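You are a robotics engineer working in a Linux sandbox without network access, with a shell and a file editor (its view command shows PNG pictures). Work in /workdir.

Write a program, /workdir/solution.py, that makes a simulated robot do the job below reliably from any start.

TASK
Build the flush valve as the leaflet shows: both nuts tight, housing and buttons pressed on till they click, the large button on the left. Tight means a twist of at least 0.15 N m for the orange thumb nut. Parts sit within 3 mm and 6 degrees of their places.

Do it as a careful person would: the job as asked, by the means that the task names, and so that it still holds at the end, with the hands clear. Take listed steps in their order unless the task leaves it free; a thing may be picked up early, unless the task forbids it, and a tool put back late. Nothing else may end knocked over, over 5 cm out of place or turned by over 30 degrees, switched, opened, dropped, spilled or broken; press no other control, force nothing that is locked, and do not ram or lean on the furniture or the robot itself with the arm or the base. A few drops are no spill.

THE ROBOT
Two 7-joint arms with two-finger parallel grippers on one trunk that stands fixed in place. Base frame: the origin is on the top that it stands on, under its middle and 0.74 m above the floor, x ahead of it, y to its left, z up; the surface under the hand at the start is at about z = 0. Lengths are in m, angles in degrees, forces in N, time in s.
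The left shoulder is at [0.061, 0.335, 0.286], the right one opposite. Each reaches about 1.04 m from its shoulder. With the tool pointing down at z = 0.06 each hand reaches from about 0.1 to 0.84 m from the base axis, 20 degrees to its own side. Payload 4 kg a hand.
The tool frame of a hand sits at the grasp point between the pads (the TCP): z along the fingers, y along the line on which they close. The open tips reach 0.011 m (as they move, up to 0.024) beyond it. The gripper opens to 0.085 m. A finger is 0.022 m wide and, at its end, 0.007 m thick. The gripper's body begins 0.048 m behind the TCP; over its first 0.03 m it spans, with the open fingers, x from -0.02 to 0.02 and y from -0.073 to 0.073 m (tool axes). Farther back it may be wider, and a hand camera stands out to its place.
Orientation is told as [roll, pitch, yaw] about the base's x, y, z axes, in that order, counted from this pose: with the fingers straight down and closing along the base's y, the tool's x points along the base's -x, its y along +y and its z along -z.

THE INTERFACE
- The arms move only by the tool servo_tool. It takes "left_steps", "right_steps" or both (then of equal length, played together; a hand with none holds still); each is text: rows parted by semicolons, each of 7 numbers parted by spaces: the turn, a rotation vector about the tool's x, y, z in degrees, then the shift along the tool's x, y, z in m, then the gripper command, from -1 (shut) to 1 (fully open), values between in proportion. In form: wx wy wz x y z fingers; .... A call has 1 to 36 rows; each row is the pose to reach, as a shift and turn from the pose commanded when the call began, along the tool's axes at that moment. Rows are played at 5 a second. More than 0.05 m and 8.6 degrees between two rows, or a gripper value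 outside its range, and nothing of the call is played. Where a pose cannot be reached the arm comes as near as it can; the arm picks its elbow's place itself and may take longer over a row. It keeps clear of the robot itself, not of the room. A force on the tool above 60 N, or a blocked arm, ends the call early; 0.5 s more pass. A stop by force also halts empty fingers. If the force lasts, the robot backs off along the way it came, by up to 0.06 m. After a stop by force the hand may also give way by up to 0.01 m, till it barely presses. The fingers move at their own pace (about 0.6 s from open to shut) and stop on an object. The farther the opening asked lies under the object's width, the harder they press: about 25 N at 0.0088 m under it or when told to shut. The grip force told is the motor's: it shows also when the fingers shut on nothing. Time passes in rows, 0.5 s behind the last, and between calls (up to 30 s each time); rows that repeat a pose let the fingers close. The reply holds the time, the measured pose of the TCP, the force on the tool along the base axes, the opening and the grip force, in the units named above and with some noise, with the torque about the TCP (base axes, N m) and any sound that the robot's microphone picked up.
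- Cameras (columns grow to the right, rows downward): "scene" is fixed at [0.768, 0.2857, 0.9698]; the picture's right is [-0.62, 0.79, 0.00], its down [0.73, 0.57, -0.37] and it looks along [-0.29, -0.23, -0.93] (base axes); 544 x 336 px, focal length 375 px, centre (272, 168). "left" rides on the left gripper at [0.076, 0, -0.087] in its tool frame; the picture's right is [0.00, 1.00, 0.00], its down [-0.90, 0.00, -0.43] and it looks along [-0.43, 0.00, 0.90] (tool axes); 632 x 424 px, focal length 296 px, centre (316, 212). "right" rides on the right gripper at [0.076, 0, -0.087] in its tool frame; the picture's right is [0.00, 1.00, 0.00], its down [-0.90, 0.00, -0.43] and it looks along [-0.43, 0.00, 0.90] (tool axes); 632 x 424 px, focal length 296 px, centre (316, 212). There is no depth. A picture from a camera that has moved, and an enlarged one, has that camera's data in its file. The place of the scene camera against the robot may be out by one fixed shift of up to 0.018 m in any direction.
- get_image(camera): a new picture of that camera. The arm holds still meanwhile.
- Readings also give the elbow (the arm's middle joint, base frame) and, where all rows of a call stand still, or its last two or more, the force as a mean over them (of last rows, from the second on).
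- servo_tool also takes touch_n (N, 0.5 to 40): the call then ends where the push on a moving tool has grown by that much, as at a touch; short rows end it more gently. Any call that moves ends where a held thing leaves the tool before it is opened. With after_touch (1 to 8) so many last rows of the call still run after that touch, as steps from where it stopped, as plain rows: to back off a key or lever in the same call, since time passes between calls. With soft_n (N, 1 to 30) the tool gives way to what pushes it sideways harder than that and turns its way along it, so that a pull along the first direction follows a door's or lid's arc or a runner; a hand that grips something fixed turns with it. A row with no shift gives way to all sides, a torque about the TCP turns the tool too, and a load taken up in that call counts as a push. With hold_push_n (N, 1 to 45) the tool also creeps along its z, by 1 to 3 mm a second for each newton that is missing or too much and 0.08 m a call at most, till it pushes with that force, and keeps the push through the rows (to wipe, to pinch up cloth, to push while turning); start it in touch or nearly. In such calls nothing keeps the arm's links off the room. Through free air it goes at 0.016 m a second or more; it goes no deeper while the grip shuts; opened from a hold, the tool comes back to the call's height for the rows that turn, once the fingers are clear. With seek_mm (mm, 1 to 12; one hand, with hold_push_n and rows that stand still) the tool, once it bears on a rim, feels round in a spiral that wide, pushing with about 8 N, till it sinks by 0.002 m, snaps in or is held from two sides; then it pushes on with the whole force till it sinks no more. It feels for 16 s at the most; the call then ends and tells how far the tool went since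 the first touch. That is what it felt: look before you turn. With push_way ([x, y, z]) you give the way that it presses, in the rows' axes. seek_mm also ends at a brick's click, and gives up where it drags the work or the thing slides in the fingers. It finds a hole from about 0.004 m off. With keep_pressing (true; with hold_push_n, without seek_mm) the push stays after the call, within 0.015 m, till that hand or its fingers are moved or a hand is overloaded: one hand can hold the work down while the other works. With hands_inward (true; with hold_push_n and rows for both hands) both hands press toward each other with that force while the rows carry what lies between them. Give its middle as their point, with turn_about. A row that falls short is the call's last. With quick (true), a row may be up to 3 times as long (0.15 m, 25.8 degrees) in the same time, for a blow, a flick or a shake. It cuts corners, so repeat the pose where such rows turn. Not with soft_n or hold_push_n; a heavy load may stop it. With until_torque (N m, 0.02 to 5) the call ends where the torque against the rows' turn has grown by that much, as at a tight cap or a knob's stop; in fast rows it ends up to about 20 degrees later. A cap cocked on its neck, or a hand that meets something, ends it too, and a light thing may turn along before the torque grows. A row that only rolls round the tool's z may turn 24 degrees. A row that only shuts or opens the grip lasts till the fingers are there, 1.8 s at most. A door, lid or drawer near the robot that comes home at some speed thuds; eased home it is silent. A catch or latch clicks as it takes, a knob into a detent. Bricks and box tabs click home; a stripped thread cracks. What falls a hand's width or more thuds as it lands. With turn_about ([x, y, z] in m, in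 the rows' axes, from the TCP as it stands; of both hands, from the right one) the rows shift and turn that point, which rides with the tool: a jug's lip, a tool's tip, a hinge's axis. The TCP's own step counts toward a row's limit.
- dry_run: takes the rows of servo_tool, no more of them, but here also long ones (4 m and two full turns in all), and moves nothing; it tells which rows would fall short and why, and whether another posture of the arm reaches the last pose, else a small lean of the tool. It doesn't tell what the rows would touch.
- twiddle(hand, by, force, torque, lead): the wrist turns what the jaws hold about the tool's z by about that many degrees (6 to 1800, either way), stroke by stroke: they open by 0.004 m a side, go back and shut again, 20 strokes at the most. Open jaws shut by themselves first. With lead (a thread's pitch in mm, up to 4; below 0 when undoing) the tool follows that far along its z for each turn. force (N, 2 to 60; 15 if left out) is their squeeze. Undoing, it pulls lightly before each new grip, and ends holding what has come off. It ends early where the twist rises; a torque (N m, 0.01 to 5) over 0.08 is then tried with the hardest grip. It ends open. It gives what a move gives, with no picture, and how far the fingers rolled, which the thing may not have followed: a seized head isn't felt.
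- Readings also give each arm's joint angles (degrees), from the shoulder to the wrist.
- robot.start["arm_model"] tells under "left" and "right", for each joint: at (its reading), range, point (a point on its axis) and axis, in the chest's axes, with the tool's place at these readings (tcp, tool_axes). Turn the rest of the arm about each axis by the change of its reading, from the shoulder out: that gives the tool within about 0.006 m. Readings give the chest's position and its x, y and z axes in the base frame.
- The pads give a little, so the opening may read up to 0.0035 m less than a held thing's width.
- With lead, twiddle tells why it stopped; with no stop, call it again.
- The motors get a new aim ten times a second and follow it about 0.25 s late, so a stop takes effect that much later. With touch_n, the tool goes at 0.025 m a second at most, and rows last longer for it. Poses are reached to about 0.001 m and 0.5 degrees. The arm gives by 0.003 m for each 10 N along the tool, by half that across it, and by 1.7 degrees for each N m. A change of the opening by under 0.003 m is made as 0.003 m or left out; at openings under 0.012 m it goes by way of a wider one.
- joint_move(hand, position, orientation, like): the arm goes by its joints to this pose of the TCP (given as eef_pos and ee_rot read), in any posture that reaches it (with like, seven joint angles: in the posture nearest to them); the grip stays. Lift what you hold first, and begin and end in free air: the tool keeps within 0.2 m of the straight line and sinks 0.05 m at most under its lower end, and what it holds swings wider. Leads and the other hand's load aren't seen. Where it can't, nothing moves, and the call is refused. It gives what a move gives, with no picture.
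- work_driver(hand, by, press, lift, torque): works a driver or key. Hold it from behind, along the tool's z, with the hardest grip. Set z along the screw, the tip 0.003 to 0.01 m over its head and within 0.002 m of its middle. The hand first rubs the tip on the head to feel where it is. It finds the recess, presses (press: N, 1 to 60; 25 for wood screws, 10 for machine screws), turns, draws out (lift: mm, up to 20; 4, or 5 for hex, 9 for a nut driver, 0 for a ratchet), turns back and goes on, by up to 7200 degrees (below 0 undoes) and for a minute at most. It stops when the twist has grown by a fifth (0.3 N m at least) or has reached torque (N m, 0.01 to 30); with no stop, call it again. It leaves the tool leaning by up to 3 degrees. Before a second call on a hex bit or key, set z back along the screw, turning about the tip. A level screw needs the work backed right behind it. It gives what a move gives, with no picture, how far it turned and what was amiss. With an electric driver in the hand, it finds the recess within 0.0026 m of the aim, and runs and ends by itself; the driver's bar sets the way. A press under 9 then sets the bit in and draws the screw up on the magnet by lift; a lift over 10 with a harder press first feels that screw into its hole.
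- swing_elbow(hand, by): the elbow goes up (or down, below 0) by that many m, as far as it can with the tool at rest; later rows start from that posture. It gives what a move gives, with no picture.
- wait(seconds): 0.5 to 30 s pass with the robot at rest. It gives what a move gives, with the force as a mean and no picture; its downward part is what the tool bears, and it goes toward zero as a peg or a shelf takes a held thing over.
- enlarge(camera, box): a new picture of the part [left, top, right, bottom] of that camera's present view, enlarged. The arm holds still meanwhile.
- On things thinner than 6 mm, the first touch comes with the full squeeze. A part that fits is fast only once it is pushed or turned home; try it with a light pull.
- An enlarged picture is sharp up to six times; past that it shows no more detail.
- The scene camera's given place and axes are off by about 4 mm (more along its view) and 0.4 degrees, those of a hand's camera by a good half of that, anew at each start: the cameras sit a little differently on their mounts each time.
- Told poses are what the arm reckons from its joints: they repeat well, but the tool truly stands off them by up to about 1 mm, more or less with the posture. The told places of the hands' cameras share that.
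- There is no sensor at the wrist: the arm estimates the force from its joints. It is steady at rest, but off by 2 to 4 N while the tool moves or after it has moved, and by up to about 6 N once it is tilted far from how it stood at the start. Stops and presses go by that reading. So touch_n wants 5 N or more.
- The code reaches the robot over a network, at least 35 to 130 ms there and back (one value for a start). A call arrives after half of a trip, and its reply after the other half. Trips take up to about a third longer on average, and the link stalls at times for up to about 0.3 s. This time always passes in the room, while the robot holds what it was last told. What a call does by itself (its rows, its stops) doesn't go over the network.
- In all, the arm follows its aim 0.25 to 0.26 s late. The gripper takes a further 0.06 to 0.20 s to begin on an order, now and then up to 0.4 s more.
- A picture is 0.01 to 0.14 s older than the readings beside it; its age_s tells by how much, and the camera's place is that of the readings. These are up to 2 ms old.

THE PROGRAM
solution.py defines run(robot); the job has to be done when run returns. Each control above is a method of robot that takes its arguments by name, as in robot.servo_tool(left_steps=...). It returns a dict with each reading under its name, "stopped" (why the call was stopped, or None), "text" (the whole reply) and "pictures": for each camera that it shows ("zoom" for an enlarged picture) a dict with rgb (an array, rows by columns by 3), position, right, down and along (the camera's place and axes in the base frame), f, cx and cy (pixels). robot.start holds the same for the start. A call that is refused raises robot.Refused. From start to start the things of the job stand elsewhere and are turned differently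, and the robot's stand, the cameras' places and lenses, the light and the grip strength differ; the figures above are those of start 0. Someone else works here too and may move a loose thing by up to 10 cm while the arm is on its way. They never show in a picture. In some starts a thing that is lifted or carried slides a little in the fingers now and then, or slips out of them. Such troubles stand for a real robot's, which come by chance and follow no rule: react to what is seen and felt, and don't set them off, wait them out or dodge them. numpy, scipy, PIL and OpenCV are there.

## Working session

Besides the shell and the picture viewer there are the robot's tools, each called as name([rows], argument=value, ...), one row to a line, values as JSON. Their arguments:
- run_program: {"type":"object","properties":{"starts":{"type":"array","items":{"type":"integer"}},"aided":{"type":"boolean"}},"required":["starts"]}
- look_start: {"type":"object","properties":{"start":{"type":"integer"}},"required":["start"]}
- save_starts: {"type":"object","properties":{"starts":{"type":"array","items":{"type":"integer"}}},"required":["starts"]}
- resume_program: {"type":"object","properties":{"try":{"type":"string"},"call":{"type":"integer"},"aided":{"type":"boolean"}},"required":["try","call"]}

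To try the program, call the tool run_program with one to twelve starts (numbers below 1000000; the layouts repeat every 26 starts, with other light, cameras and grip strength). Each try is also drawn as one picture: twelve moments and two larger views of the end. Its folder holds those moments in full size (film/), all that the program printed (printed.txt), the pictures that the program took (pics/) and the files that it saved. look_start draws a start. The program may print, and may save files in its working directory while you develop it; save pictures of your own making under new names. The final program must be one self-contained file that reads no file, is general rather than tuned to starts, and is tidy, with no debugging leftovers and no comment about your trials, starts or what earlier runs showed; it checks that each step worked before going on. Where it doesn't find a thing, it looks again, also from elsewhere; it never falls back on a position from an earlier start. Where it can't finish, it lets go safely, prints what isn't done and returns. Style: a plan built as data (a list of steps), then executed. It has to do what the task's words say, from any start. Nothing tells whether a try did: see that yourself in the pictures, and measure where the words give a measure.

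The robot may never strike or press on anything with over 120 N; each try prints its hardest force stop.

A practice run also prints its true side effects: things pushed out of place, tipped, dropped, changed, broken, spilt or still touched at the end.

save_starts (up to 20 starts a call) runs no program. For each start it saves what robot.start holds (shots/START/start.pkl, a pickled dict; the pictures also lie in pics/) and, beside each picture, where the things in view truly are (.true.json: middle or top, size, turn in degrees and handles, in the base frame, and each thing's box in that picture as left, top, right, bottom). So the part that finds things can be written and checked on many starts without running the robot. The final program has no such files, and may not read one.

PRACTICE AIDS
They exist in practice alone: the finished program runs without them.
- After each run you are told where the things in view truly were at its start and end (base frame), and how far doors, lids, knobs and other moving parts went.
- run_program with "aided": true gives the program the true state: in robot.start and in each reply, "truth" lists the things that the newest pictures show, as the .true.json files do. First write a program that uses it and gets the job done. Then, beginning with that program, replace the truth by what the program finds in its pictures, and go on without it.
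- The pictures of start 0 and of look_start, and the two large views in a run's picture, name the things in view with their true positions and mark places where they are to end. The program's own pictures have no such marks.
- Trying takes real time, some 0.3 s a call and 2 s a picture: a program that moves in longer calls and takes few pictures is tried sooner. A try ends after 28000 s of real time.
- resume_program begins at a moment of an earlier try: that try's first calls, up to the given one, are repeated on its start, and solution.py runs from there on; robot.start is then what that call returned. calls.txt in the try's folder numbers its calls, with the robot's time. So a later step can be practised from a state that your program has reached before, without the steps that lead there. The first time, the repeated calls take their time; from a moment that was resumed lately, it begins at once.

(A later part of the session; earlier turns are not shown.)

run_program(starts=[108,97], aided=true)

```text
start 108: the program ran to its end; ended at 29 s after 9 calls; force stops 0; side effects: none; picture: runs/036_start108/film.png
truly, at the start (base frame, m): red valve seal middle [0.545, -0.08, 0.022], turned 90.0 degrees; grey overflow tube middle [0.375, -0.08, 0.085], turned 90.0 degrees; large blue float middle [0.46, -0.08, 0.025], turned 90.0 degrees; small green float middle [0.55, 0.205, 0.022], turned 90.0 degrees; yellow guide bridge middle [0.505, -0.197, 0.022], turned 180.0 degrees; black top bridge middle [0.505, 0.34, 0.03], turned 180.0 degrees; white spacer sleeve middle [0.375, -0.16, 0.04], turned 90.0 degrees; white spacer sleeve middle [0.375, -0.225, 0.04], turned 90.0 degrees; orange thumb nut middle [0.475, 0.2, 0.018], turned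 90.0 degrees; orange thumb nut middle [0.475, 0.262, 0.018], turned 90.0 degrees; white button housing middle [0.38, 0.215, 0.024], turned 90.0 degrees; large chrome button middle [0.375, 0.293, 0.021], turned 90.0 degrees; small chrome button middle [0.375, 0.351, 0.021], turned 90.0 degrees; valve seat middle [0.46, 0.065, 0.099], turned 90.0 degrees; flush valve kit board middle [0.46, 0.065, 0.012], turned 90.0 degrees; valve leaflet middle [0.167, -0.023, 0.133], turned 92.0 degrees
truly, at the end (base frame, m): red valve seal middle [0.545, -0.08, 0.022], turned 90.0 degrees; grey overflow tube middle [0.375, -0.08, 0.085], turned 90.0 degrees; large blue float middle [0.46, -0.08, 0.025], turned 90.0 degrees; small green float middle [0.55, 0.205, 0.022], turned 90.0 degrees; yellow guide bridge middle [0.505, -0.197, 0.022], turned 180.0 degrees; black top bridge middle [0.505, 0.34, 0.03], turned 180.0 degrees; white spacer sleeve middle [0.375, -0.16, 0.04], turned 90.0 degrees; white spacer sleeve middle [0.375, -0.225, 0.04], turned 90.0 degrees; orange thumb nut middle [0.475, 0.2, 0.018], turned 90.0 degrees; orange thumb nut middle [0.475, 0.262, 0.018], turned 90.0 degrees; white button housing middle [0.38, 0.215, 0.024], turned 90.0 degrees; large chrome button middle [0.375, 0.293, 0.021], turned 90.0 degrees; small chrome button middle [0.375, 0.351, 0.021], turned 90.0 degrees; bathroom cleaner spray middle [0.387, -0.672, 0.25], turned -8.0 degrees; sanitiser spray middle [0.258, -0.681, 0.25], turned -5.0 degrees; teal work t-shirt middle [0.239, -0.394, 0.046], its own corners (two of the hem, then the upper outer ends) [[0.196, -0.492, 0.002], [0.214, -0.46, 0.001], [0.279, -0.49, 0.031], [0.264, -0.49, 0.004]], the middle of its top edge [0.261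, -0.335, 0.079], 12% lying open

start 97: the program ran to its end; ended at 30 s after 9 calls; force stops 0; side effects: none; picture: runs/036_start97/film.png
truly, at the start (base frame, m): red valve seal middle [0.545, -0.08, 0.022], turned 90.0 degrees; grey overflow tube middle [0.375, -0.08, 0.085], turned 90.0 degrees; large blue float middle [0.46, -0.08, 0.025], turned 90.0 degrees; small green float middle [0.55, 0.205, 0.022], turned 90.0 degrees; yellow guide bridge middle [0.505, -0.197, 0.022], turned 180.0 degrees; black top bridge middle [0.505, 0.34, 0.03], turned -180.0 degrees; white spacer sleeve middle [0.375, -0.16, 0.04], turned 90.0 degrees; white spacer sleeve middle [0.375, -0.225, 0.04], turned 90.0 degrees; orange thumb nut middle [0.475, 0.2, 0.018], turned 90.0 degrees; orange thumb nut middle [0.475, 0.262, 0.018], turned 90.0 degrees; white button housing middle [0.38, 0.215, 0.024], turned 90.0 degrees; large chrome button middle [0.375, 0.293, 0.021], turned 90.0 degrees; small chrome button middle [0.375, 0.351, 0.021], turned 90.0 degrees; valve seat middle [0.46, 0.065, 0.099], turned 90.0 degrees; flush valve kit board middle [0.46, 0.065, 0.012], turned 90.0 degrees; valve leaflet middle [0.172, -0.007, 0.133], turned 93.0 degrees
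truly, at the end (base frame, m): red valve seal middle [0.545, -0.08, 0.022], turned 90.0 degrees; grey overflow tube middle [0.375, -0.08, 0.085], turned 90.0 degrees; large blue float middle [0.46, -0.08, 0.025], turned 90.0 degrees; small green float middle [0.55, 0.205, 0.022], turned 90.0 degrees; yellow guide bridge middle [0.505, -0.197, 0.022], turned 180.0 degrees; black top bridge middle [0.505, 0.34, 0.03], turned -180.0 degrees; white spacer sleeve middle [0.375, -0.16, 0.04], turned 90.0 degrees; white spacer sleeve middle [0.375, -0.225, 0.04], turned 90.0 degrees; orange thumb nut middle [0.475, 0.2, 0.018], turned 90.0 degrees; orange thumb nut middle [0.475, 0.262, 0.018], turned 90.0 degrees; white button housing middle [0.38, 0.215, 0.024], turned 90.0 degrees; large chrome button middle [0.375, 0.293, 0.021], turned 90.0 degrees; small chrome button middle [0.375, 0.351, 0.021], turned 90.0 degrees; bathroom cleaner spray middle [0.387, -0.672, 0.25], turned -8.0 degrees; sanitiser spray middle [0.258, -0.681, 0.25], turned -5.0 degrees; teal work t-shirt middle [0.239, -0.394, 0.046], its own corners (two of the hem, then the upper outer ends) [[0.196, -0.492, 0.002], [0.215, -0.46, 0.001], [0.279, -0.49, 0.031], [0.264, -0.49, 0.004]], the middle of its top edge [0.261, -0.335, 0.079], 12% lying open
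```

resume_program(try="032_start97", call=365, aided=true)

```text
start 97: the program ran to its end; ended at 492 s after 6 calls; force stops 0; side effects: fv top is still touched; picture: runs/037_start97/film.png
truly, at the start (base frame, m): red valve seal middle [0.545, -0.08, 0.022], turned 90.0 degrees; grey overflow tube middle [0.375, -0.08, 0.085], turned 90.0 degrees; large blue float middle [0.46, -0.08, 0.025], turned 90.0 degrees; small green float middle [0.55, 0.205, 0.022], turned 90.0 degrees; yellow guide bridge middle [0.505, -0.197, 0.022], turned 180.0 degrees; black top bridge middle [0.505, 0.34, 0.03], turned -180.0 degrees; white spacer sleeve middle [0.375, -0.16, 0.04], turned 90.0 degrees; white spacer sleeve middle [0.375, -0.225, 0.04], turned 90.0 degrees; orange thumb nut middle [0.475, 0.2, 0.018], turned 90.0 degrees; orange thumb nut middle [0.475, 0.262, 0.018], turned 90.0 degrees; white button housing middle [0.38, 0.215, 0.024], turned 90.0 degrees; large chrome button middle [0.375, 0.293, 0.021], turned 90.0 degrees; small chrome button middle [0.375, 0.351, 0.021], turned 90.0 degrees; valve seat middle [0.46, 0.065, 0.099], turned 90.0 degrees; flush valve kit board middle [0.46, 0.065, 0.012], turned 90.0 degrees; valve leaflet middle [0.172, -0.007, 0.133], turned 93.0 degrees
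truly, at the end (base frame, m): grey overflow tube middle [0.46, 0.066, 0.114], turned 135.0 degrees; large blue float middle [0.461, 0.065, 0.076], turned 91.0 degrees; small green float middle [0.46, 0.066, 0.118], turned 37.0 degrees; yellow guide bridge middle [0.46, 0.065, 0.102], turned -90.0 degrees; black top bridge middle [0.448, 0.42, 0.336], turned -180.0 degrees; white spacer sleeve middle [0.46, 0.009, 0.136], turned -171.0 degrees; white spacer sleeve middle [0.461, 0.121, 0.136], turned 30.0 degrees; orange thumb nut middle [0.475, 0.2, 0.018], turned 90.0 degrees; orange thumb nut middle [0.475, 0.262, 0.018], turned 90.0 degrees; white button housing middle [0.38, 0.215, 0.024], turned 90.0 degrees; large chrome button middle [0.375, 0.293, 0.021], turned 90.0 degrees; small chrome button middle [0.375, 0.351, 0.021], turned 90.0 degrees; bathroom cleaner spray middle [0.387, -0.672, 0.25], turned -8.0 degrees; sanitiser spray middle [0.258, -0.681, 0.25], turned -5.0 degrees; teal work t-shirt middle [0.239, -0.394, 0.046], its own corners (two of the hem, then the upper outer ends) [[0.196, -0.492, 0.002], [0.215, -0.46, 0.001], [0.279, -0.49, 0.031], [0.264, -0.49, 0.004]], the middle of its top edge [0.261, -0.335, 0.079], 12% lying open; floor cleaner spray middle [0.394, -0.766, 0.25], turned -5.0 degrees
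```

```bash
cd /workdir; for f in runs/036_start108 runs/036_start97 runs/037_start97; do echo $f; cut -c1-200 $f/post.txt; done
```

```text
runs/036_start108
[409.1 357.2 311.7] [117.1 -46.4  70.2 100.4  43.4  96.8 131.6] [454.8 -67.2 266.1] [ 18.8  26.3 -22.8  82.2  10.2  73.4 137.6]
servo_tool right 5.0 [ 450.7 -390.9  334. ] [-0.1, 0.1, -165.4] [1.1, 11.6, 12.9, 88.6, -2.8, 80.0, 26.6] None 0.0853
servo_tool right 6.1 [ 450.  -419.8  340.2] [-0.1, 0.0, 180.0] [-0.6, 12.2, 16.1, 86.8, -3.6, 81.5, 16.9] None 0.0853
swing_elbow left 8.6 [409.1 356.8 311.5] [0.0, 0.0, 0.1] [113.4, -13.1, 108.0, 100.5, 12.8, 75.8, 171.7] None 0.0853
swing_elbow left 9.6 [409.  356.9 311.4] [0.0, 0.0, 0.1] [113.4, -13.1, 108.0, 100.5, 12.9, 75.8, 171.7] None 0.0853
servo_tool left 14.6 [365.3 337.3 336.4] [-0.2, 0.2, 158.4] [109.2, 5.2, 119.3, 103.2, -4.6, 79.1, 32.8] None 0.0853
servo_tool left 15.8 [359.8 335.  339.9] [-0.1, 0.2, -179.7] [106.3, 7.9, 119.0, 103.3, -6.9, 80.4, 13.8] None 0.0853
joint_move left 21.9 [360.2 335.2 340.1] [-0.1, 0.1, -179.9] [13.4, -1.7, 14.1, 102.1, 0.5, 79.5, 0.5] None 0.0853
servo_tool left 25.4 [498.6 -50.9 280.1] [-0.1, -0.2, -90.0] [46.0, 39.4, 11.8, 54.8, -7.7, 86.4, -126.3] None 0.0853
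servo_tool left 28.8 [450.3 420.1 340. ] [0.2, -0.3, 179.9] [-31.5, 14.2, -23.9, 85.4, 5.6, 81.9, 7.5] None 0.0853
runs/036_start97
[430.  333.3 320.7] [121.5 -41.7  77.1  96.   40.5  93.9 134.6] [ 443.2 -122.5  299.5] [  2.1  22.5 -38.4  85.1  14.1  77.3 138.5]
swing_elbow right 1.2 [ 443.1 -122.5  299.5] [0.0, 0.0, 0.0] [9.1, 20.4, -27.4, 85.3, 9.5, 76.5, 142.7] None 0.0852
servo_tool right 6.2 [ 448.8 -395.8  336.4] [-0.1, 0.0, -165.1] [-4.4, 11.5, 6.8, 88.1, -1.4, 80.6, 26.2] None 0.0852
servo_tool right 7.2 [ 450.  -420.   339.9] [-0.1, 0.0, 180.0] [-5.5, 12.1, 9.8, 86.6, -2.1, 81.4, 15.4] None 0.0852
swing_elbow left 9.9 [430.2 333.2 320.8] [-0.1, -0.1, 0.2] [134.3, -11.3, 129.3, 95.8, 8.9, 77.0, 173.4] None 0.0852
servo_tool left 14.8 [365.5 334.6 338.1] [-0.2, 0.1, 165.3] [139.4, 2.0, 145.8, 102.4, -1.0, 79.2, 21.3] None 0.0852
servo_tool left 15.8 [360.1 335.2 340.3] [-0.1, 0.1, 179.8] [136.7, 3.1, 144.1, 102.7, -1.7, 79.7, 7.9] None 0.0852
joint_move left 22.9 [360.3 335.1 340.3] [-0.1, -0.1, 180.0] [12.9, -1.6, 13.7, 101.9, 0.5, 79.7, 0.7] None 0.0852
servo_tool left 26.2 [499.7 -50.8 280.4] [-0.1, -0.2, -90.0] [45.8, 39.5, 11.6, 54.6, -7.5, 86.5, -126.3] None 0.0852
servo_tool left 29.5 [449.1 420.2 339.9] [0.2, 0.4, -179.9] [-32.4, 13.6, -24.5, 86.1, 5.4, 81.2, 7.6] None 0.0852
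runs/037_start97
[504.2 339.7 235.9] [131.6 -52.6  88.3  94.1  52.5  88.7 -45.8] [ 450.3 -419.8  341.1] [ 3.2 12.3 20.9 86.8 -4.4 81.7 17.9]
servo_tool left 474.9 [504.8 339.7 264.4] [0.2, 0.1, 180.0] [131.6, -50.5, 87.0, 90.6, 50.4, 91.7, -44.0] None 0.0439
swing_elbow left 477.5 [505.  339.5 264.4] [0.1, 0.1, 179.9] [149.8, -23.7, 142.3, 90.1, 15.0, 71.2, -10.0] None 0.0439
servo_tool left 479.1 [360.9 334.9 338.8] [0.1, 0.2, -180.0] [129.4, 3.6, 137.5, 103.1, -2.6, 79.4, 8.7] None 0.0439
joint_move left 485.9 [360.2 335.2 339.4] [0.0, -0.1, -179.9] [-0.4, -1.1, 0.8, 101.7, 0.1, 79.6, 1.1] None 0.0439
servo_tool left 489.1 [499.3 -50.7 280.3] [0.1, -0.1, -90.5] [46.5, 39.4, 12.9, 54.8, -8.2, 86.5, -125.4] None 0.0439
servo_tool left 492.1 [448.8 420.2 340.9] [-0.1, 0.1, -179.9] [-38.2, 14.7, -32.9, 85.7, 8.1, 81.8, 4.9] None 0.0439
```

```bash
cd /workdir && sh dev/build.sh final && wc -l solution.py && cat dev/build.sh && sed -n 1,330p solution.py
```

```text
1491 solution.py
1491 solution.py
cd /workdir; cat src/p[1-7]_*.py > solution.py; [ "$1" = final ] || cat dev/debug.py >> solution.py; (cd /tmp; python3 -c "import sys; sys.path.insert(0,'/workdir'); import solution"; rm -rf /workdir/__pycache__); wc -l solution.py
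"""Builds the flush valve as its leaflet shows.

Lengths are in millimetres and angles in degrees, except where the robot is spoken to. The parts
are found by matching the edges of their known shapes in the pictures of the hand cameras.
"""
from contextlib import suppress
from dataclasses import dataclass
from functools import cached_property
from itertools import islice, product

import cv2
import numpy as np
from scipy.fft import fft2, ifft2
from scipy.spatial import cKDTree
from scipy.spatial.transform import Rotation


class Setback(Exception):
    """Something did not work out; the step may be tried again."""


class ShortFall(Setback):
    """An arm did not get where it was sent."""


class Defeat(Exception):
    """The job cannot be finished."""


# ---------------------------------------------------------------- geometry

ORIGIN, UP = np.zeros(3), np.array([0.0, 0.0, 1.0])


def norm(vectors):
    return np.linalg.norm(vectors, axis=-1)


def unit(vectors):
    return vectors / np.maximum(norm(vectors), 1e-9)[..., None]


def rotation(vector):
    return Rotation.from_rotvec(np.radians(vector)).as_matrix()


def rotation_vector(matrix):
    return np.degrees(Rotation.from_matrix(matrix).as_rotvec())


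def wrapped(angle, period=360):
    return (angle + period / 2) % period - period / 2


class Pose:
    """A rigid placement: the position p, and the axes as the columns of R."""

    def __init__(self, p=(0, 0, 0), R=np.eye(3)):
        self.p, self.R = np.array(p, float), np.array(R, float)

    def __matmul__(self, other):
        axes = self.R @ other.R
        return Pose(self.apply(other.p), 1.5 * axes - 0.5 * axes @ axes.T @ axes)   # kept orthonormal

    def inverse(self):
        return Pose(-self.p @ self.R, self.R.T)

    def apply(self, points):
        return np.asarray(points) @ self.R.T + self.p

    def local(self, points):
        return (np.asarray(points) - self.p) @ self.R

    def shifted(self, x=0, y=0, z=0):
        return Pose(self.p + (x, y, z), self.R)

    def at_height(self, z):
        return Pose((*self.p[:2], z), self.R)

    def backed(self, distance):
        return self @ Pose(UP * distance)

    def nudged(self, twist):
        """The pose after a shift along and a turn about its own axes."""
        return self @ Pose(twist[:3], rotation(twist[3:]))

    def twist_to(self, other):
        return np.concatenate([self.local(other.p), rotation_vector(self.R.T @ other.R)])

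    @property
    def yaw(self):
        return np.degrees(np.arctan2(-self.R[0, 1], self.R[1, 1]))

    @property
    def tilt(self):
        return np.degrees(np.arccos(np.clip(self.R[2, 2], -1, 1)))


def upright(p, yaw=0):
    return Pose(p, rotation(UP * yaw))


def pitched(angle):
    return Pose(R=rotation([0, angle, 0]))


def circle(centre, radius):
    """Points on a level circle, with its direction at each."""
    angles = np.linspace(0, 2 * np.pi, int(np.clip(3 * radius, 20, 60)), endpoint=False)
    outward = np.column_stack([np.cos(angles), np.sin(angles), 0 * angles])
    return np.hstack([centre + radius * outward, np.cross(UP, outward)])


def line(start, end):
    """Points on a straight line, with its direction at each."""
    way = np.subtract(end, start)
    count = int(np.clip(norm(way) / 3, 1, 30))
    shares = (np.arange(count)[:, None] + 0.5) / count
    return np.hstack([start + shares * way, np.tile(unit(way), (count, 1))])


@dataclass(frozen=True)
class Solid:
    """An upright prism: round if size is a radius, a box if it is (length, width)."""
    size: object
    low: float
    high: float
    x: float = 0
    y: float = 0
    holes: tuple = ()       # (x, radius) of each
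    bevel: float = 0        # by how much its edges are eased
    chrome: bool = False
    core: bool = False      # one that lies within another, but for its ends

    @property
    def round(self):
        return np.isscalar(self.size)

    def corners(self, z, inset=0):
        half = np.array(self.size) / 2 - inset
        return [np.array([self.x + a * half[0], self.y + b * half[1], z])
                for a, b in ((1, 1), (-1, 1), (-1, -1), (1, -1))]

    def outline(self, z, inset=0):
        if self.round:
            return circle((self.x, self.y, z), self.size - inset)
        corners = self.corners(z, inset)
        return np.vstack([line(corners[k - 1], corners[k]) for k in range(4)])

    @cached_property
    def rims(self):
        """The edges of its two ends."""
        ends = self.high - self.bevel, self.low + self.bevel
        holes = [circle((self.x + x, self.y, z), radius + self.bevel)
                 for z in ends for x, radius in self.holes]
        return np.vstack([self.outline(z, self.bevel) for z in ends] + holes)

    @cached_property
    def flesh(self):
        """Points a little way under its surface."""
        depth = min(3, (self.high - self.low) / 2)
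        wall = self.size - self.holes[0][1] if self.round and self.holes else np.inf
        heights = np.linspace(self.low + depth, self.high - depth, 3)
        return np.vstack([self.outline(z, min(3, wall / 2))[::2, :3] for z in heights])

    def edges(self, eye):
        """Its rims and flanks, as they stand out when seen from the eye."""
        if self.core:
            return self.rims
        rims = [self.rims]
        if self.round:
            centre = np.array([self.x, self.y, self.low])
            toward = (eye - centre) * (1, 1, 0)
            cosines = [min(self.size / max(norm(toward), 1e-6), 1)]
            if self.chrome and norm(toward) > 1.5 * abs(eye[2]):
                rims.clear()            # as it lies, its rims are lost in what it mirrors,
                cosines.append(0.68)    # and outside of these lines it mirrors the board
            feet = [centre + self.size * rotation(UP * side * np.degrees(np.arccos(cosine))) @ unit(toward)
                    for cosine in cosines for side in (1, -1)]
        else:
            feet = self.corners(self.low)
        rise = UP * (self.high - self.low - 2 * self.bevel)
        return np.vstack(rims + [line(foot, foot + rise) for foot in feet])

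    def distance(self, points):
        """How far the points lie outside the outline, seen from above; below 0 inside it."""
        flat = points[:, :2] - (self.x, self.y)
        return norm(flat) - self.size if self.round else (abs(flat) - np.array(self.size) / 2).max(1)

    def hides(self, points, eye):
        """Whether the solid stands between each of the points and the eye."""
        skin = 0.15 + self.bevel
        start = points - (self.x, self.y, (self.low + self.high) / 2)
        way = eye - points + 1e-7
        footprint = (2 * self.size,) * 2 if self.round else self.size
        half = np.array([*footprint, self.high - self.low]) / 2 - skin
        bounds = np.sort([(-half - start) / way, (half - start) / way], axis=0)
        enter, leave = np.maximum(bounds[0].max(1), 0), np.minimum(bounds[1].min(1), 1)
        start, way = start[:, :2], way[:, :2]
        if self.round:
            nearest = -(start * way).sum(1) / norm(way) ** 2
            miss = norm(start + nearest[:, None] * way)
            chord = np.sqrt(np.maximum(half[0] ** 2 - miss ** 2, 0)) / norm(way)
            enter, leave = np.maximum(enter, nearest - chord), np.minimum(leave, nearest + chord)
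        hidden = leave > enter
        for x, radius in self.holes:
            ends = [norm(start + share[:, None] * way - (x, 0)) for share in (enter, leave)]
            hidden &= np.maximum(*ends) > radius + skin
        return hidden


def ring(outer, inner, low, high, bevel=0):
    return Solid(outer, low, high, holes=((0, inner),), bevel=bevel)


# ---------------------------------------------------------------- the kit

BOARD = 10      # height of the board on which the kit is laid out
STUD = 56       # from the middle of the seat to each stud
LARGE_HOLE, SMALL_HOLE = -12.5, 16.5    # along the housing, from its middle


@dataclass(frozen=True)
class Kind:
    """A sort of part. Its solids stand on the origin; x runs along its length."""
    name: str
    solids: tuple
    colour: str = ""
    period: float = 0       # the turn after which it looks the same; 0 if it is round
    rests: float = BOARD    # height of its foot where it is laid out
    holder: Solid = None    # in or on which it is laid out
    width: float = 0        # between the fingers
    tips: float = 0         # height of the fingertips over its foot
    aside: float = 0        # from its axis to the grip
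    handles: tuple = (0,)   # where along its length it can be gripped
    one_way: bool = False   # it looks the same upside down, but does not click home that way

    @cached_property
    def height(self):
        return max(solid.high for solid in self.solids)

    @cached_property
    def rims(self):
        return np.vstack([solid.rims for solid in self.solids])

    @cached_property
    def radius(self):
        return norm(self.rims[:, :2]).max()

    @property
    def symmetric(self):
        return np.allclose([solid.low + solid.high for solid in self.solids], self.height)

    @property
    def reversible(self):
        return self.symmetric and not self.one_way


SEAT = Kind("valve seat", (
    Solid((170, 110), 0, 13.2, bevel=0.6),
    ring(34.2, 14.5, 13.2, 39, 0.3),
    ring(16.2, 13.3, 5, 45.3, 0.2),
    *(solid for x in (-STUD, STUD) for solid in (
        Solid(7.2, 31, 88, x, bevel=0.3), Solid(4, 88, 176.5, x), Solid(3, 170, 178, x, core=True))),
), period=180)
WEB = Kind("web between the seat's posts", (Solid((132, 20), 13.2, 31),))
KIT_BOARD = Solid((660, 280), 0, BOARD)
BENCH = Kind("board and free table", (KIT_BOARD, Solid((900, 390), -1, 0, y=-35)))     # round the seat
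SEAL = Kind("seal", (ring(26, 17, 0, 7, 0.4),), "red", rests=BOARD + 8, holder=Solid(26, 0, 8),
            width=12.5, tips=2.5, aside=19.5)
TUBE = Kind("overflow tube", (
    Solid(14.5, 21, 143.5), Solid(12.7, 135, 149, holes=((0, 11.5),), core=True),
    Solid(25.8, 17, 21, bevel=0.3), Solid(12.5, 0, 17, bevel=0.3),
), "grey", holder=Solid(17.5, 0, 15), width=29, tips=115)
BLUE_FLOAT = Kind("large float", (ring(27, 15.25, 0, 30, 0.3),), "blue", width=54, tips=11)
GREEN_FLOAT = Kind("small float", (ring(22, 15.25, 0, 24, 0.3),), "green", width=44, tips=6)
BRIDGE_PLATE = Solid((136, 44), 0, 8, holes=((-STUD, 4.8), (0, 15.3), (STUD, 4.8)))
RAILS = Solid((80, 30), 0, 8)
GUIDE_BRIDGE = Kind("guide bridge", (BRIDGE_PLATE,), "yellow", period=180, rests=BOARD + 8,
                    holder=RAILS, width=44, tips=-5, handles=(0, 30, -30))
TOP_BRIDGE = Kind("top bridge", (BRIDGE_PLATE, ring(19, 15.4, 8, 24, 0.3)), "black", period=180,
                  rests=BOARD + 8, holder=RAILS, width=44, tips=-5, handles=(0, 30, -30))
SLEEVE = Kind("spacer sleeve", (ring(9, 4.6, 0, 60, 0.3),), "white", holder=Solid(13.5, 0, 14),
              width=18, tips=36)
NUT = Kind("thumb nut", (ring(12.95, 3.95, 4, 16, 0.1), ring(8, 3.95, 0, 4, 0.1)), "orange",
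           width=27, tips=3)
HOUSING = Kind("button housing", (
    Solid((60, 46), 21, 28, holes=((LARGE_HOLE, 12.7), (SMALL_HOLE, 9.2))), ring(22.8, 19.6, 0, 17),
    Solid((60, 46), 16.8, 21, bevel=0.2),
), "white", period=360, width=46, tips=10)
LARGE_BUTTON = Kind("large button", (
    Solid(12, 1.6, 20.4, chrome=True), Solid(10.5, 0, 22, core=True),
), width=24, tips=10, one_way=True)
SMALL_BUTTON = Kind("small button", (
    Solid(8.5, 1.6, 20.4, chrome=True), Solid(7, 0, 22, core=True),
), width=17, tips=10, one_way=True)


@dataclass(eq=False)
class Thing:
    kind: Kind
    pose: Pose

    @property
    def middle(self):
        return self.pose.apply(UP * self.kind.height / 2)

    @property
    def hull(self):
        return self.pose.apply(self.kind.rims[:, :3])

    @property
    def bottom(self):
        return self.hull[:, 2].min()

    def moved(self, frame, twist):
        """The thing after a shift along and a turn about the axes of this frame."""
        return Thing(self.kind, frame.nudged(twist) @ frame.inverse() @ self.pose)

    def flipped(self):
        return Thing(self.kind, self.pose.backed(self.kind.height) @ pitched(180))

    def facing(self, way):
        """The thing, or its flipped twin, with its top toward this way."""
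        return self.flipped() if self.pose.R[:, 2] @ way < 0 else self

    def edges(self, eye):
        """Points on its edges as they would stand out from the eye, and the edges' directions."""
        edges = np.vstack([solid.edges(self.pose.local(eye)) for solid in self.kind.solids])
        return self.pose.apply(edges[:, :3]), edges[:, 3:] @ self.pose.R.T
```

```bash
cd /workdir && sed -n 330,760p solution.py
```

```text
        return self.pose.apply(edges[:, :3]), edges[:, 3:] @ self.pose.R.T

    def hides(self, points, eye):
        points, eye = self.pose.local(points), self.pose.local(eye)
        return np.any([solid.hides(points, eye) for solid in self.kind.solids], axis=0)


def fingertip(opening):
    """How far the fingertips reach beyond the TCP; the fingers swing on links."""
    return np.sqrt(57.15 ** 2 - (opening / 2 - 5.4) ** 2) - 32.5


def gripper(opening):
    """The hand as it points down with its TCP at the origin; it closes along y."""
    tip, half = -fingertip(opening), opening / 2
    fingers = [Solid((width, outer - inner), tip + low, high, y=side * (outer + inner) / 2)
               for side in (-1, 1)
               for width, inner, outer, low, high in (
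                   (22, half, half + 7.5, 0, 48), (22, half, half + 13, 7, 48),
                   (40, half + 2, min(half + 36, 73), 37, 48))]
    return Kind("hand", (*fingers, Solid((40, 146), 48, 105), Solid(38, 78, 200)))


CAMERA = Kind("camera", (Solid((36, 26), 84, 200, -83), Solid((40, 26), 102, 200, -52),
                         Solid((26, 26), 86, 200, 43), Solid((42, 92), 135, 200, -60)))
LENS = np.array([-76, 0, 87])


def gaps(pose, opening, points):
    """Between these points and each piece of the hand, as it comes along its axis to this pose."""
    points = pose.local(points)
    return np.array([np.maximum(solid.distance(points), solid.low - points[:, 2]).min()
                     for solid in gripper(opening).solids + CAMERA.solids])


# ---------------------------------------------------------------- matching shapes to pictures

class View:
    """A picture with its camera's place, and the hand and load that hide some of it."""

    def __init__(self, picture, mount, hand, load=None):
        axes = np.column_stack([picture[key] for key in ("right", "down", "along")])
        self.told = Pose(1000 * np.array(picture["position"]), Rotation.from_matrix(axes).as_matrix())
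        self.pose, self.hand, self.load = self.told @ mount, hand, load
        self.f, self.centre = picture["f"], np.array([picture["cx"], picture["cy"]]) - 0.5
        self.rgb = cv2.GaussianBlur(picture["rgb"].astype(np.float32), (0, 0), 0.8)
        self.size = np.array(self.rgb.shape[1::-1])
        self.tones = 16 * np.sqrt(self.rgb + 4)
        self.grain = max(0.4, np.median(norm(self.tones[::3, 2::3] - self.tones[::3, :-2:3])) / 2)

    @cached_property
    def field(self):
        return edge_field(self.tones, self.grain)

    def project(self, points):
        seen = self.pose.local(points)
        return self.f * seen[..., :2] / np.maximum(seen[..., 2:], 1) + self.centre

    def slopes(self, points):
        """The pixels by which each point moves for a millimetre along each base axis."""
        seen = self.pose.local(points)
        rows = self.pose.R.T[:2] - (seen[..., :2] / seen[..., 2:])[..., None] * self.pose.R[:, 2]
        return rows * (self.f / seen[..., 2])[..., None, None]

    def shows(self, points, things=()):
        pixels = self.project(points)
        shown = ((pixels > 3) & (pixels < self.size - 4)).all(-1)
        for thing in filter(None, (self.hand, self.load, *things)):
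            shown[shown] = ~thing.hides(points[shown], self.pose.p)
        return shown


def sample(image, pixels):
    pixels = np.clip(pixels, -1e4, 1e4).astype(np.float32)
    return cv2.remap(image, pixels[..., 0], pixels[..., 1], cv2.INTER_LINEAR,
                     borderMode=cv2.BORDER_REPLICATE)


def edge_field(tones, grain):
    """How clear an edge is at each pixel, as a vector at twice the angle of its normal."""
    down, right = np.gradient(tones, axis=(0, 1))
    xx, yy, xy = (cv2.GaussianBlur(term.sum(-1), (0, 0), 0.7)
                  for term in (right * right, down * down, right * down))
    return np.dstack([xx - yy, 2 * xy]) / (xx + yy + (4 * grain) ** 2)[..., None]


def doubled(ways):
    """Directions in the form that edge_field gives them."""
    x, y = ways.T[:2]
    return np.column_stack([x * x - y * y, 2 * x * y])


class Edges:
    """The points on a thing's edges that a view ought to show."""

    def __init__(self, thing, view, others=()):
        points, ways = thing.edges(view.pose.p)
        shown = view.shows(points, (thing, *others))
        shown &= abs((ways * unit(points - view.pose.p)).sum(1)) < 0.97
        self.view, self.points, self.count = view, points[shown], int(shown.sum())
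        slopes = view.slopes(self.points)
        self.along = unit(np.einsum("nij,nj->ni", slopes, ways[shown]))
        self.across = self.along[:, ::-1] * (1, -1)
        self.gradient = np.einsum("ni,nij->nj", self.across, slopes)
        self.scale = norm(self.gradient)

    def motion(self, frame):
        """By how many pixels each edge moves sideways as its point is nudged in this frame."""
        moment = np.radians(np.cross(self.points - frame.p, self.gradient))
        return np.hstack([self.gradient @ frame.R, moment @ frame.R])

    def match(self, reach):
        """For each point, the pixels to the likeliest edge within reach, and how clear that is."""
        reach = np.maximum(reach * self.scale, 1.0)[:, None]
        span = min(np.ceil(2 * reach.max()) + 2, 40)
        steps = np.arange(-span, span + 0.1, 0.5)
        scan = self.view.project(self.points)[:, None] + steps[:, None] * self.across[:, None]
        profile = np.mean([sample(self.view.tones, scan + k * self.along[:, None])
                           for k in (-2, -1, 0, 1, 2)], axis=0)
        rise = norm(profile[:, 2:] - profile[:, :-2]) / self.view.grain
        before, peak, after, steps = rise[:, :-2], rise[:, 1:-1], rise[:, 2:], steps[2:-2]
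        merit = (peak >= np.maximum(before, after)) * peak / (peak + 12)
        best = np.arange(self.count), (merit * np.exp(-0.5 * (steps / reach) ** 2)).argmax(1)
        before, peak, after = before[best], peak[best], after[best]
        nudge = 0.25 * (before - after) / np.minimum(before - 2 * peak + after, -1e-6)
        return steps[best[1]] + np.clip(nudge, -0.5, 0.5), peak ** 4 / (peak ** 4 + 2.5 ** 4)

    def equations(self, reach):
        """The offsets with their weights and with the spread that a true match has."""
        offsets, clear = self.match(reach)
        spread = np.hypot(0.35, 0.2 * self.scale)
        return offsets, clear / spread ** 2 / max(1, self.count / 30), np.maximum(
            spread, 0.5 * reach * self.scale)


def edges_of(thing, views, others=()):
    return [edges for edges in (Edges(thing, view, others) for view in views) if edges.count >= 8]


def robust_step(motions, equations, drift, slack):
    """The least-squares step that heeds only edges which agree, held back by a prior."""
    offsets, weights, spread = map(np.concatenate, zip(*equations))
    motions, firmness = np.vstack(motions), 1 / np.maximum(slack, 1e-3) ** 2
    step = np.zeros(len(slack))
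    for _ in range(5):
        trust = weights / (1 + ((offsets - motions @ step) / (2 * spread)) ** 2) ** 2
        step = np.linalg.solve(motions.T * trust @ motions + np.diag(firmness),
                               motions.T * trust @ offsets - firmness * drift)
    return step


REACHES = (1.2, 0.9, 0.6, 0.45, 0.35)


def refine(thing, views, slack, others=(), frame=None):
    """The thing moved until its edges lie on those seen; slack is how freely, along each axis."""
    frame, twist, fitted = frame or thing.pose, np.zeros(6), thing
    for reach in REACHES:
        sights = edges_of(fitted, views, others)
        if sights:
            twist += robust_step([edges.motion(frame.nudged(twist)) for edges in sights],
                                 [edges.equations(reach) for edges in sights], twist, np.array(slack))
            fitted = thing.moved(frame, twist)
    return fitted


def search(thing, views, spans, others=(), frame=None):
    """The thing at the best of a grid of poses that reaches this far along each axis."""
    frame, sights = frame or thing.pose, edges_of(thing, views, others)
    if not sights:
        return thing
    points = frame.local(np.vstack([edges.points for edges in sights]))
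    levers = [np.radians(norm(np.delete(points, axis, 1)).mean()) for axis in range(3)]
    lengths, pitch = np.array(spans) * [1, 1, 1, *levers], 0.7
    while np.prod(counts := 2 * np.ceil(lengths / pitch).astype(int) + 1) > 10000:
        pitch *= 1.1
    twists = np.array(list(product(*(np.linspace(-span, span, count) for span, count in zip(spans, counts)))))
    turns, scores = frame.R @ rotation(twists[:, 3:]), 0
    for edges in sights:
        few = slice(None, None, 1 + edges.count // 150)
        points = frame.local(edges.points[few]) @ turns.swapaxes(1, 2) + frame.apply(twists[:, None, :3])
        field = cv2.GaussianBlur(edges.view.field, (0, 0), 0.35 * pitch * edges.scale.mean())
        scores += (sample(field, edges.view.project(points)) * doubled(edges.across[few])).sum((1, 2))
    return thing.moved(frame, twists[np.argmax(scores)])


def support(thing, views, others=()):
    """The share of the thing's edges that the views bear out."""
    shares = []
    for edges in edges_of(thing, views, others):
        offsets, _ = edges.match(0.5)
        pixels = edges.view.project(edges.points) + offsets[:, None] * edges.across
        clear = (sample(edges.view.field, pixels[None])[0] * doubled(edges.across)).sum(1)
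        shares += list(np.maximum(clear, 0) * (abs(offsets) < np.hypot(0.8, 0.5 * edges.scale)))
    return np.sum(shares) / max(len(shares), 25 * len(views))


def rough_mount(thing, views):
    """The camera's shift on its mount, from where each view by itself puts the thing."""
    rows = [np.hstack([-view.told.R, np.eye(3)[:, :2]]) for view in views]
    seen = [search(thing, [view], (9, 9, 14, 0, 0, 0)).pose.p - thing.pose.p for view in views]
    shifts = np.linalg.lstsq(np.vstack([*rows, 0.1 * np.eye(5)]), np.r_[np.ravel(seen), [0] * 5],
                             rcond=None)[0]
    thing.pose = thing.pose.shifted(*shifts[3:])
    return Pose(shifts[:3])


def calibrate(things, views, mount):
    """How the camera sits on its mount, from several views of things of known height."""
    slack = np.array([3, 3, 6, 0.3, 0.3, 0.3] + [5, 5, 0, 0, 0, 3] * len(things))
    for reach in (2, 1.5) + REACHES:
        motions, equations = [], []
        for view in views:
            view.pose = view.told @ mount
        for k, thing in enumerate(things):
            for edges in edges_of(thing, views, [other for other in things if other is not thing]):
                motion = np.zeros((edges.count, len(slack)))
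                motion[:, :6] = -edges.motion(edges.view.pose)
                motion[:, 6 * k + 6:6 * k + 12] = edges.motion(thing.pose)
                motions.append(motion)
                equations.append(edges.equations(reach))
        drift = np.pad(Pose().twist_to(mount), (0, 6 * len(things)))
        steps = robust_step(motions, equations, drift, slack).reshape(-1, 6)
        mount = mount.nudged(steps[0])
        for thing, step in zip(things, steps[1:]):
            thing.pose = thing.pose.nudged(step)
    return mount


# ---------------------------------------------------------------- finding the parts

HUES = {"red": (-15, 15), "orange": (15, 39), "yellow": (39, 72), "green": (98, 165),
        "blue": (190, 245)}
SHADES = {"black": (0, 0.85), "grey": (0.3, 1.4), "white": (0.9, np.inf)}
CELL = 1.5


def colour_at(points, views, things):
    seen = [sample(view.rgb, view.project(points)[None])[0][view.shows(points, things)]
            for view in views]
    return np.median(np.vstack(seen), axis=0) if sum(map(len, seen)) else np.full(3, 128.0)


def surface_colour(thing, views, others):
    solid = thing.kind.solids[0]
    skin = np.vstack([solid.outline(solid.low, 2.5), solid.outline(solid.high, 2.5),
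                      solid.outline((solid.low + solid.high) / 2)])
    return colour_at(thing.pose.apply(skin[:, :3]), views, (thing, *others))


def has_hue(thing, views, others):
    """Whether the thing's surface shows the hue of its kind; chrome may mirror any."""
    colour = surface_colour(thing, views, others)
    hue, saturation, _ = cv2.cvtColor(np.float32([[colour]]), cv2.COLOR_RGB2HSV)[0, 0]
    if thing.kind.colour not in HUES:
        return saturation < 0.5 or not thing.kind.colour
    low, high = HUES[thing.kind.colour]
    return saturation > 0.24 and (hue - low) % 360 < high - low


def has_shade(thing, views, others):
    """Whether the thing is as light or dark against the board around it as its kind is."""
    low, high = SHADES.get(thing.kind.colour, (0, np.inf))
    around = circle((*thing.middle[:2], BOARD), thing.kind.radius + 12)[:, :3]
    board = colour_at(around, views, (thing, *others)).mean()
    return low * board < surface_colour(thing, views, others).mean() < high * board


def is_there(thing, views, others, enough=0.45):
    return support(thing, views, others) > enough and has_hue(thing, views, others)


def is_apart(thing, others, overlap):
    """Whether less than this share of the thing lies inside any one of the others."""
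    flesh = thing.pose.apply(np.vstack([solid.flesh for solid in thing.kind.solids]))
    return all(other.hides(flesh, flesh + 0.01).mean() < overlap for other in others)


def attitudes(kind, tilt):
    """A part with this tilt, turned in every way, as it rests on the origin."""
    span = 360 if tilt % 180 else min(kind.period, 90)
    for spin in np.arange(0, kind.period or 1, 90):
        thing = Thing(kind, pitched(tilt) @ upright(ORIGIN, spin))
        pose = thing.pose.shifted(*-thing.middle[:2], -thing.bottom if tilt else 0)
        for yaw in np.arange(0, span or 1, 200 / norm(Thing(kind, pose).hull[:, :2]).max()):
            yield Thing(kind, upright(ORIGIN, yaw) @ pose)


class Overview:
    """What several views show of the square around a point, beside the things that are known."""

    def __init__(self, views, centre, known=(), reach=240):
        self.views, self.known, self.spectra = views, known, {}
        self.grid = centre[:2] + np.mgrid[-reach:reach:CELL, -reach:reach:CELL].transpose(1, 2, 0)
        self.shape = self.grid.shape[:2]

    def spectrum(self, height):
        """Of the edges that the views agree on at about this height, seen from above."""
        height = 2 * round(height / 2)
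        if height not in self.spectra:
            points = np.dstack([self.grid, np.full(self.shape, height)])
            total, weight = 0, 0.3
            for view in self.views:
                shown = np.float32(view.shows(points[2::4, 2::4] + 3 * UP, self.known))
                free = cv2.resize(cv2.erode(shown, np.ones((3, 3))), self.shape)[..., None]
                total += free * edge_field(sample(view.tones, view.project(points)), 1.5 * view.grain)
                weight += free
            field = cv2.GaussianBlur(total / weight, (0, 0), 0.6)
            self.spectra[height] = fft2(np.complex64(field @ (1, 1j)))
        return self.spectra[height]

    def stencils(self, thing):
        """The spectra of the thing's level edges as seen from above, for its chief heights."""
        eye = thing.middle + 200 * UP
        points, ways = thing.edges(eye)
        shown = ~thing.hides(points, eye) & (abs(ways[:, 2]) < 0.8)
        points, ways = points[shown], unit(ways[shown, :2])
        layers = np.rint(points[:, 2] / 6)
        for layer in sorted(set(layers), key=lambda layer: -(layers == layer).sum())[:3]:
            own, stencil = layers == layer, np.zeros(self.shape, np.complex64)
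            np.add.at(stencil, tuple(np.rint(points[own, :2].T / CELL).astype(int)),
                      doubled(ways[own]) @ (1, -1j) / len(points))
            yield points[own, 2].mean(), fft2(stencil).conj()

    def tops(self, things):
        """For each height at which one of the things has a level top, where that lies."""
        points, tops = np.pad(self.grid.reshape(-1, 2), ((0, 0), (0, 1))), {}
        for thing in things:
            for solid in thing.kind.solids[:2]:
                over = solid.distance(thing.pose.local(points)).reshape(self.shape) < 0
                level = round(thing.pose.p[2] + solid.high)
                tops[level] = tops.get(level, False) | over
        return {level: over for level, over in tops.items() if over.any()}

    def guesses(self, kind, tops, tilt=0, count=30):
        """The things of this kind and tilt, resting on one of these tops, that match best."""
        things = list(attitudes(kind, tilt))
        best, choice = np.zeros(self.shape), np.zeros(self.grid.shape, int)
        for k, thing in enumerate(things):
            layers = list(self.stencils(thing))
            for level, over in tops.items():
                score = over * ifft2(sum(self.spectrum(level + z) * stencil for z, stencil in layers)).real
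                choice[score > best] = k, level
                best = np.maximum(best, score)
        peaks = np.argwhere((best >= cv2.dilate(best, np.ones((13, 13)))) & (best > 0.01))
        for i, j in peaks[np.argsort(-best[tuple(peaks.T)])[:count]]:
            k, level = choice[i, j]
            yield Thing(kind, things[k].pose.shifted(*self.grid[i, j], level))

    def likely(self, kind, tops, others, overlap, tilt=0):
        """The few best guesses that stand apart from the other things and have the right colour."""
        return islice((locate(thing, self.views, others) for thing in self.guesses(kind, tops, tilt)
                       if has_hue(thing, self.views, others) and has_shade(thing, self.views, others)
                       and is_apart(thing, others, overlap)), 4)

    def ranked(self, things, others, enough):
        """Those of the things that the views bear out, the best first."""
        return sorted((thing for thing in things if is_there(thing, self.views, others, enough)),
                      key=lambda thing: -support(thing, self.views, others))

    def standing(self, kind, area=True, others=()):
        """The matches for a part that stands in this area as it was laid out."""
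        return self.ranked(self.likely(kind, {kind.rests: area}, others, 0.1), others, 0.27)

    def strays(self, kind, bases, tilt_step):
        """The matches for a part that may lie in any way on one of the bases, or lean there."""
        tops, tilts = self.tops(bases), range(0, 91 if kind.symmetric else 181, tilt_step)
        return self.ranked([thing for tilt in tilts for thing in self.likely(kind, tops, self.known, 0.45, tilt)],
                           self.known, 0.2)


def locate(thing, views, others=(), span=3):
    """The thing fitted to the views by sliding it over what it rests on, within the span."""
    frame, turns = Pose(thing.middle), bool(thing.kind.period or thing.pose.tilt > 4)
    if span:
        thing = search(thing, views, (span, span, 0, 0, 0, turns * min(1.5 * span, 15)), others, frame)
    return refine(thing, views, (3, 3, 0, 0, 0, 2 * turns), others, frame)


def polish(thing, views, others):
    """The thing fitted to the views, free to rise and to tilt."""
    spans = np.array([6, 6, 8, 16, 16, 10 * bool(thing.kind.period)])
    for share in (1, 0.35):
        thing = search(thing, views, share * spans, others, Pose(thing.middle, thing.pose.R))
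    return refine(thing, views, 0.3 * spans, others, Pose(thing.middle, thing.pose.R))


def steadied(part):
    """The part without the slight tilt and the slight height over its rest that a fit leaves."""
    kind, pose = part.kind, part.pose
    if pose.tilt < 4:
        z = next((level for level in (0, BOARD, kind.rests) if abs(level - pose.p[2]) < 2.5), pose.p[2])
        return Thing(kind, upright((*part.middle[:2], z), pose.yaw if kind.period else 0))
    if kind.period:
        return part
    return Thing(kind, upright(pose.p, np.degrees(np.arctan2(pose.R[1, 2], pose.R[0, 2])))
                 @ pitched(pose.tilt))


# ---------------------------------------------------------------- the hands

TOOL_AXES = np.array([-1, 1, -1])       # from a hand's upright axes to those of its tool
WIDE_OPEN = 85
CRUISE = 265                            # height of the TCP at which an empty hand clears the kit
YAWS = np.arange(60, 301, 7.5)          # of a hand, well within the range of either wrist
HALF_WAY = 42                           # the lean in the hand at which a lying part can be stood up
LEANS = {0: 0, 20: 14, HALF_WAY: 17, 90: 35, 90 + HALF_WAY: 29, 180: 47}    # the cost of each


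class Hand:
    """One arm. Its pose is upright when the fingers point down and close along the base's y."""

    def __init__(self, robot, name):
        self.robot, self.name, self.side = robot, name, 1 if name == "left" else -1
        self.mount = Pose()     # by how much its camera sits otherwise than is told
        self.optics = None      # of that camera, known from its first picture
        self.load = None        # what it holds, posed in its own axes
        self.clicked = False    # whether a snap was heard in this step
        model = robot.start["arm_model"][name]
        points = 1000 * np.array([*model["point"][1::2], model["tcp"]])     # shoulder, elbow, wrist, TCP
        self.shoulder = points[0] + 1000 * np.array(robot.start["chest position"])
        self.limbs, self.wrist_range = norm(np.diff(points, axis=0)), model["range"][5][1]
        self.read(robot.start)
        self.aim, self.asked = self.pose, min(self.opening, WIDE_OPEN)

    def read(self, reply):
        def own(key):
            return np.array(reply[f"{self.name}_{key}"], float)

        turn = Rotation.from_euler("xyz", own("ee_rot"), degrees=True).as_matrix()
        self.pose = Pose(1000 * own("eef_pos"), turn)
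```

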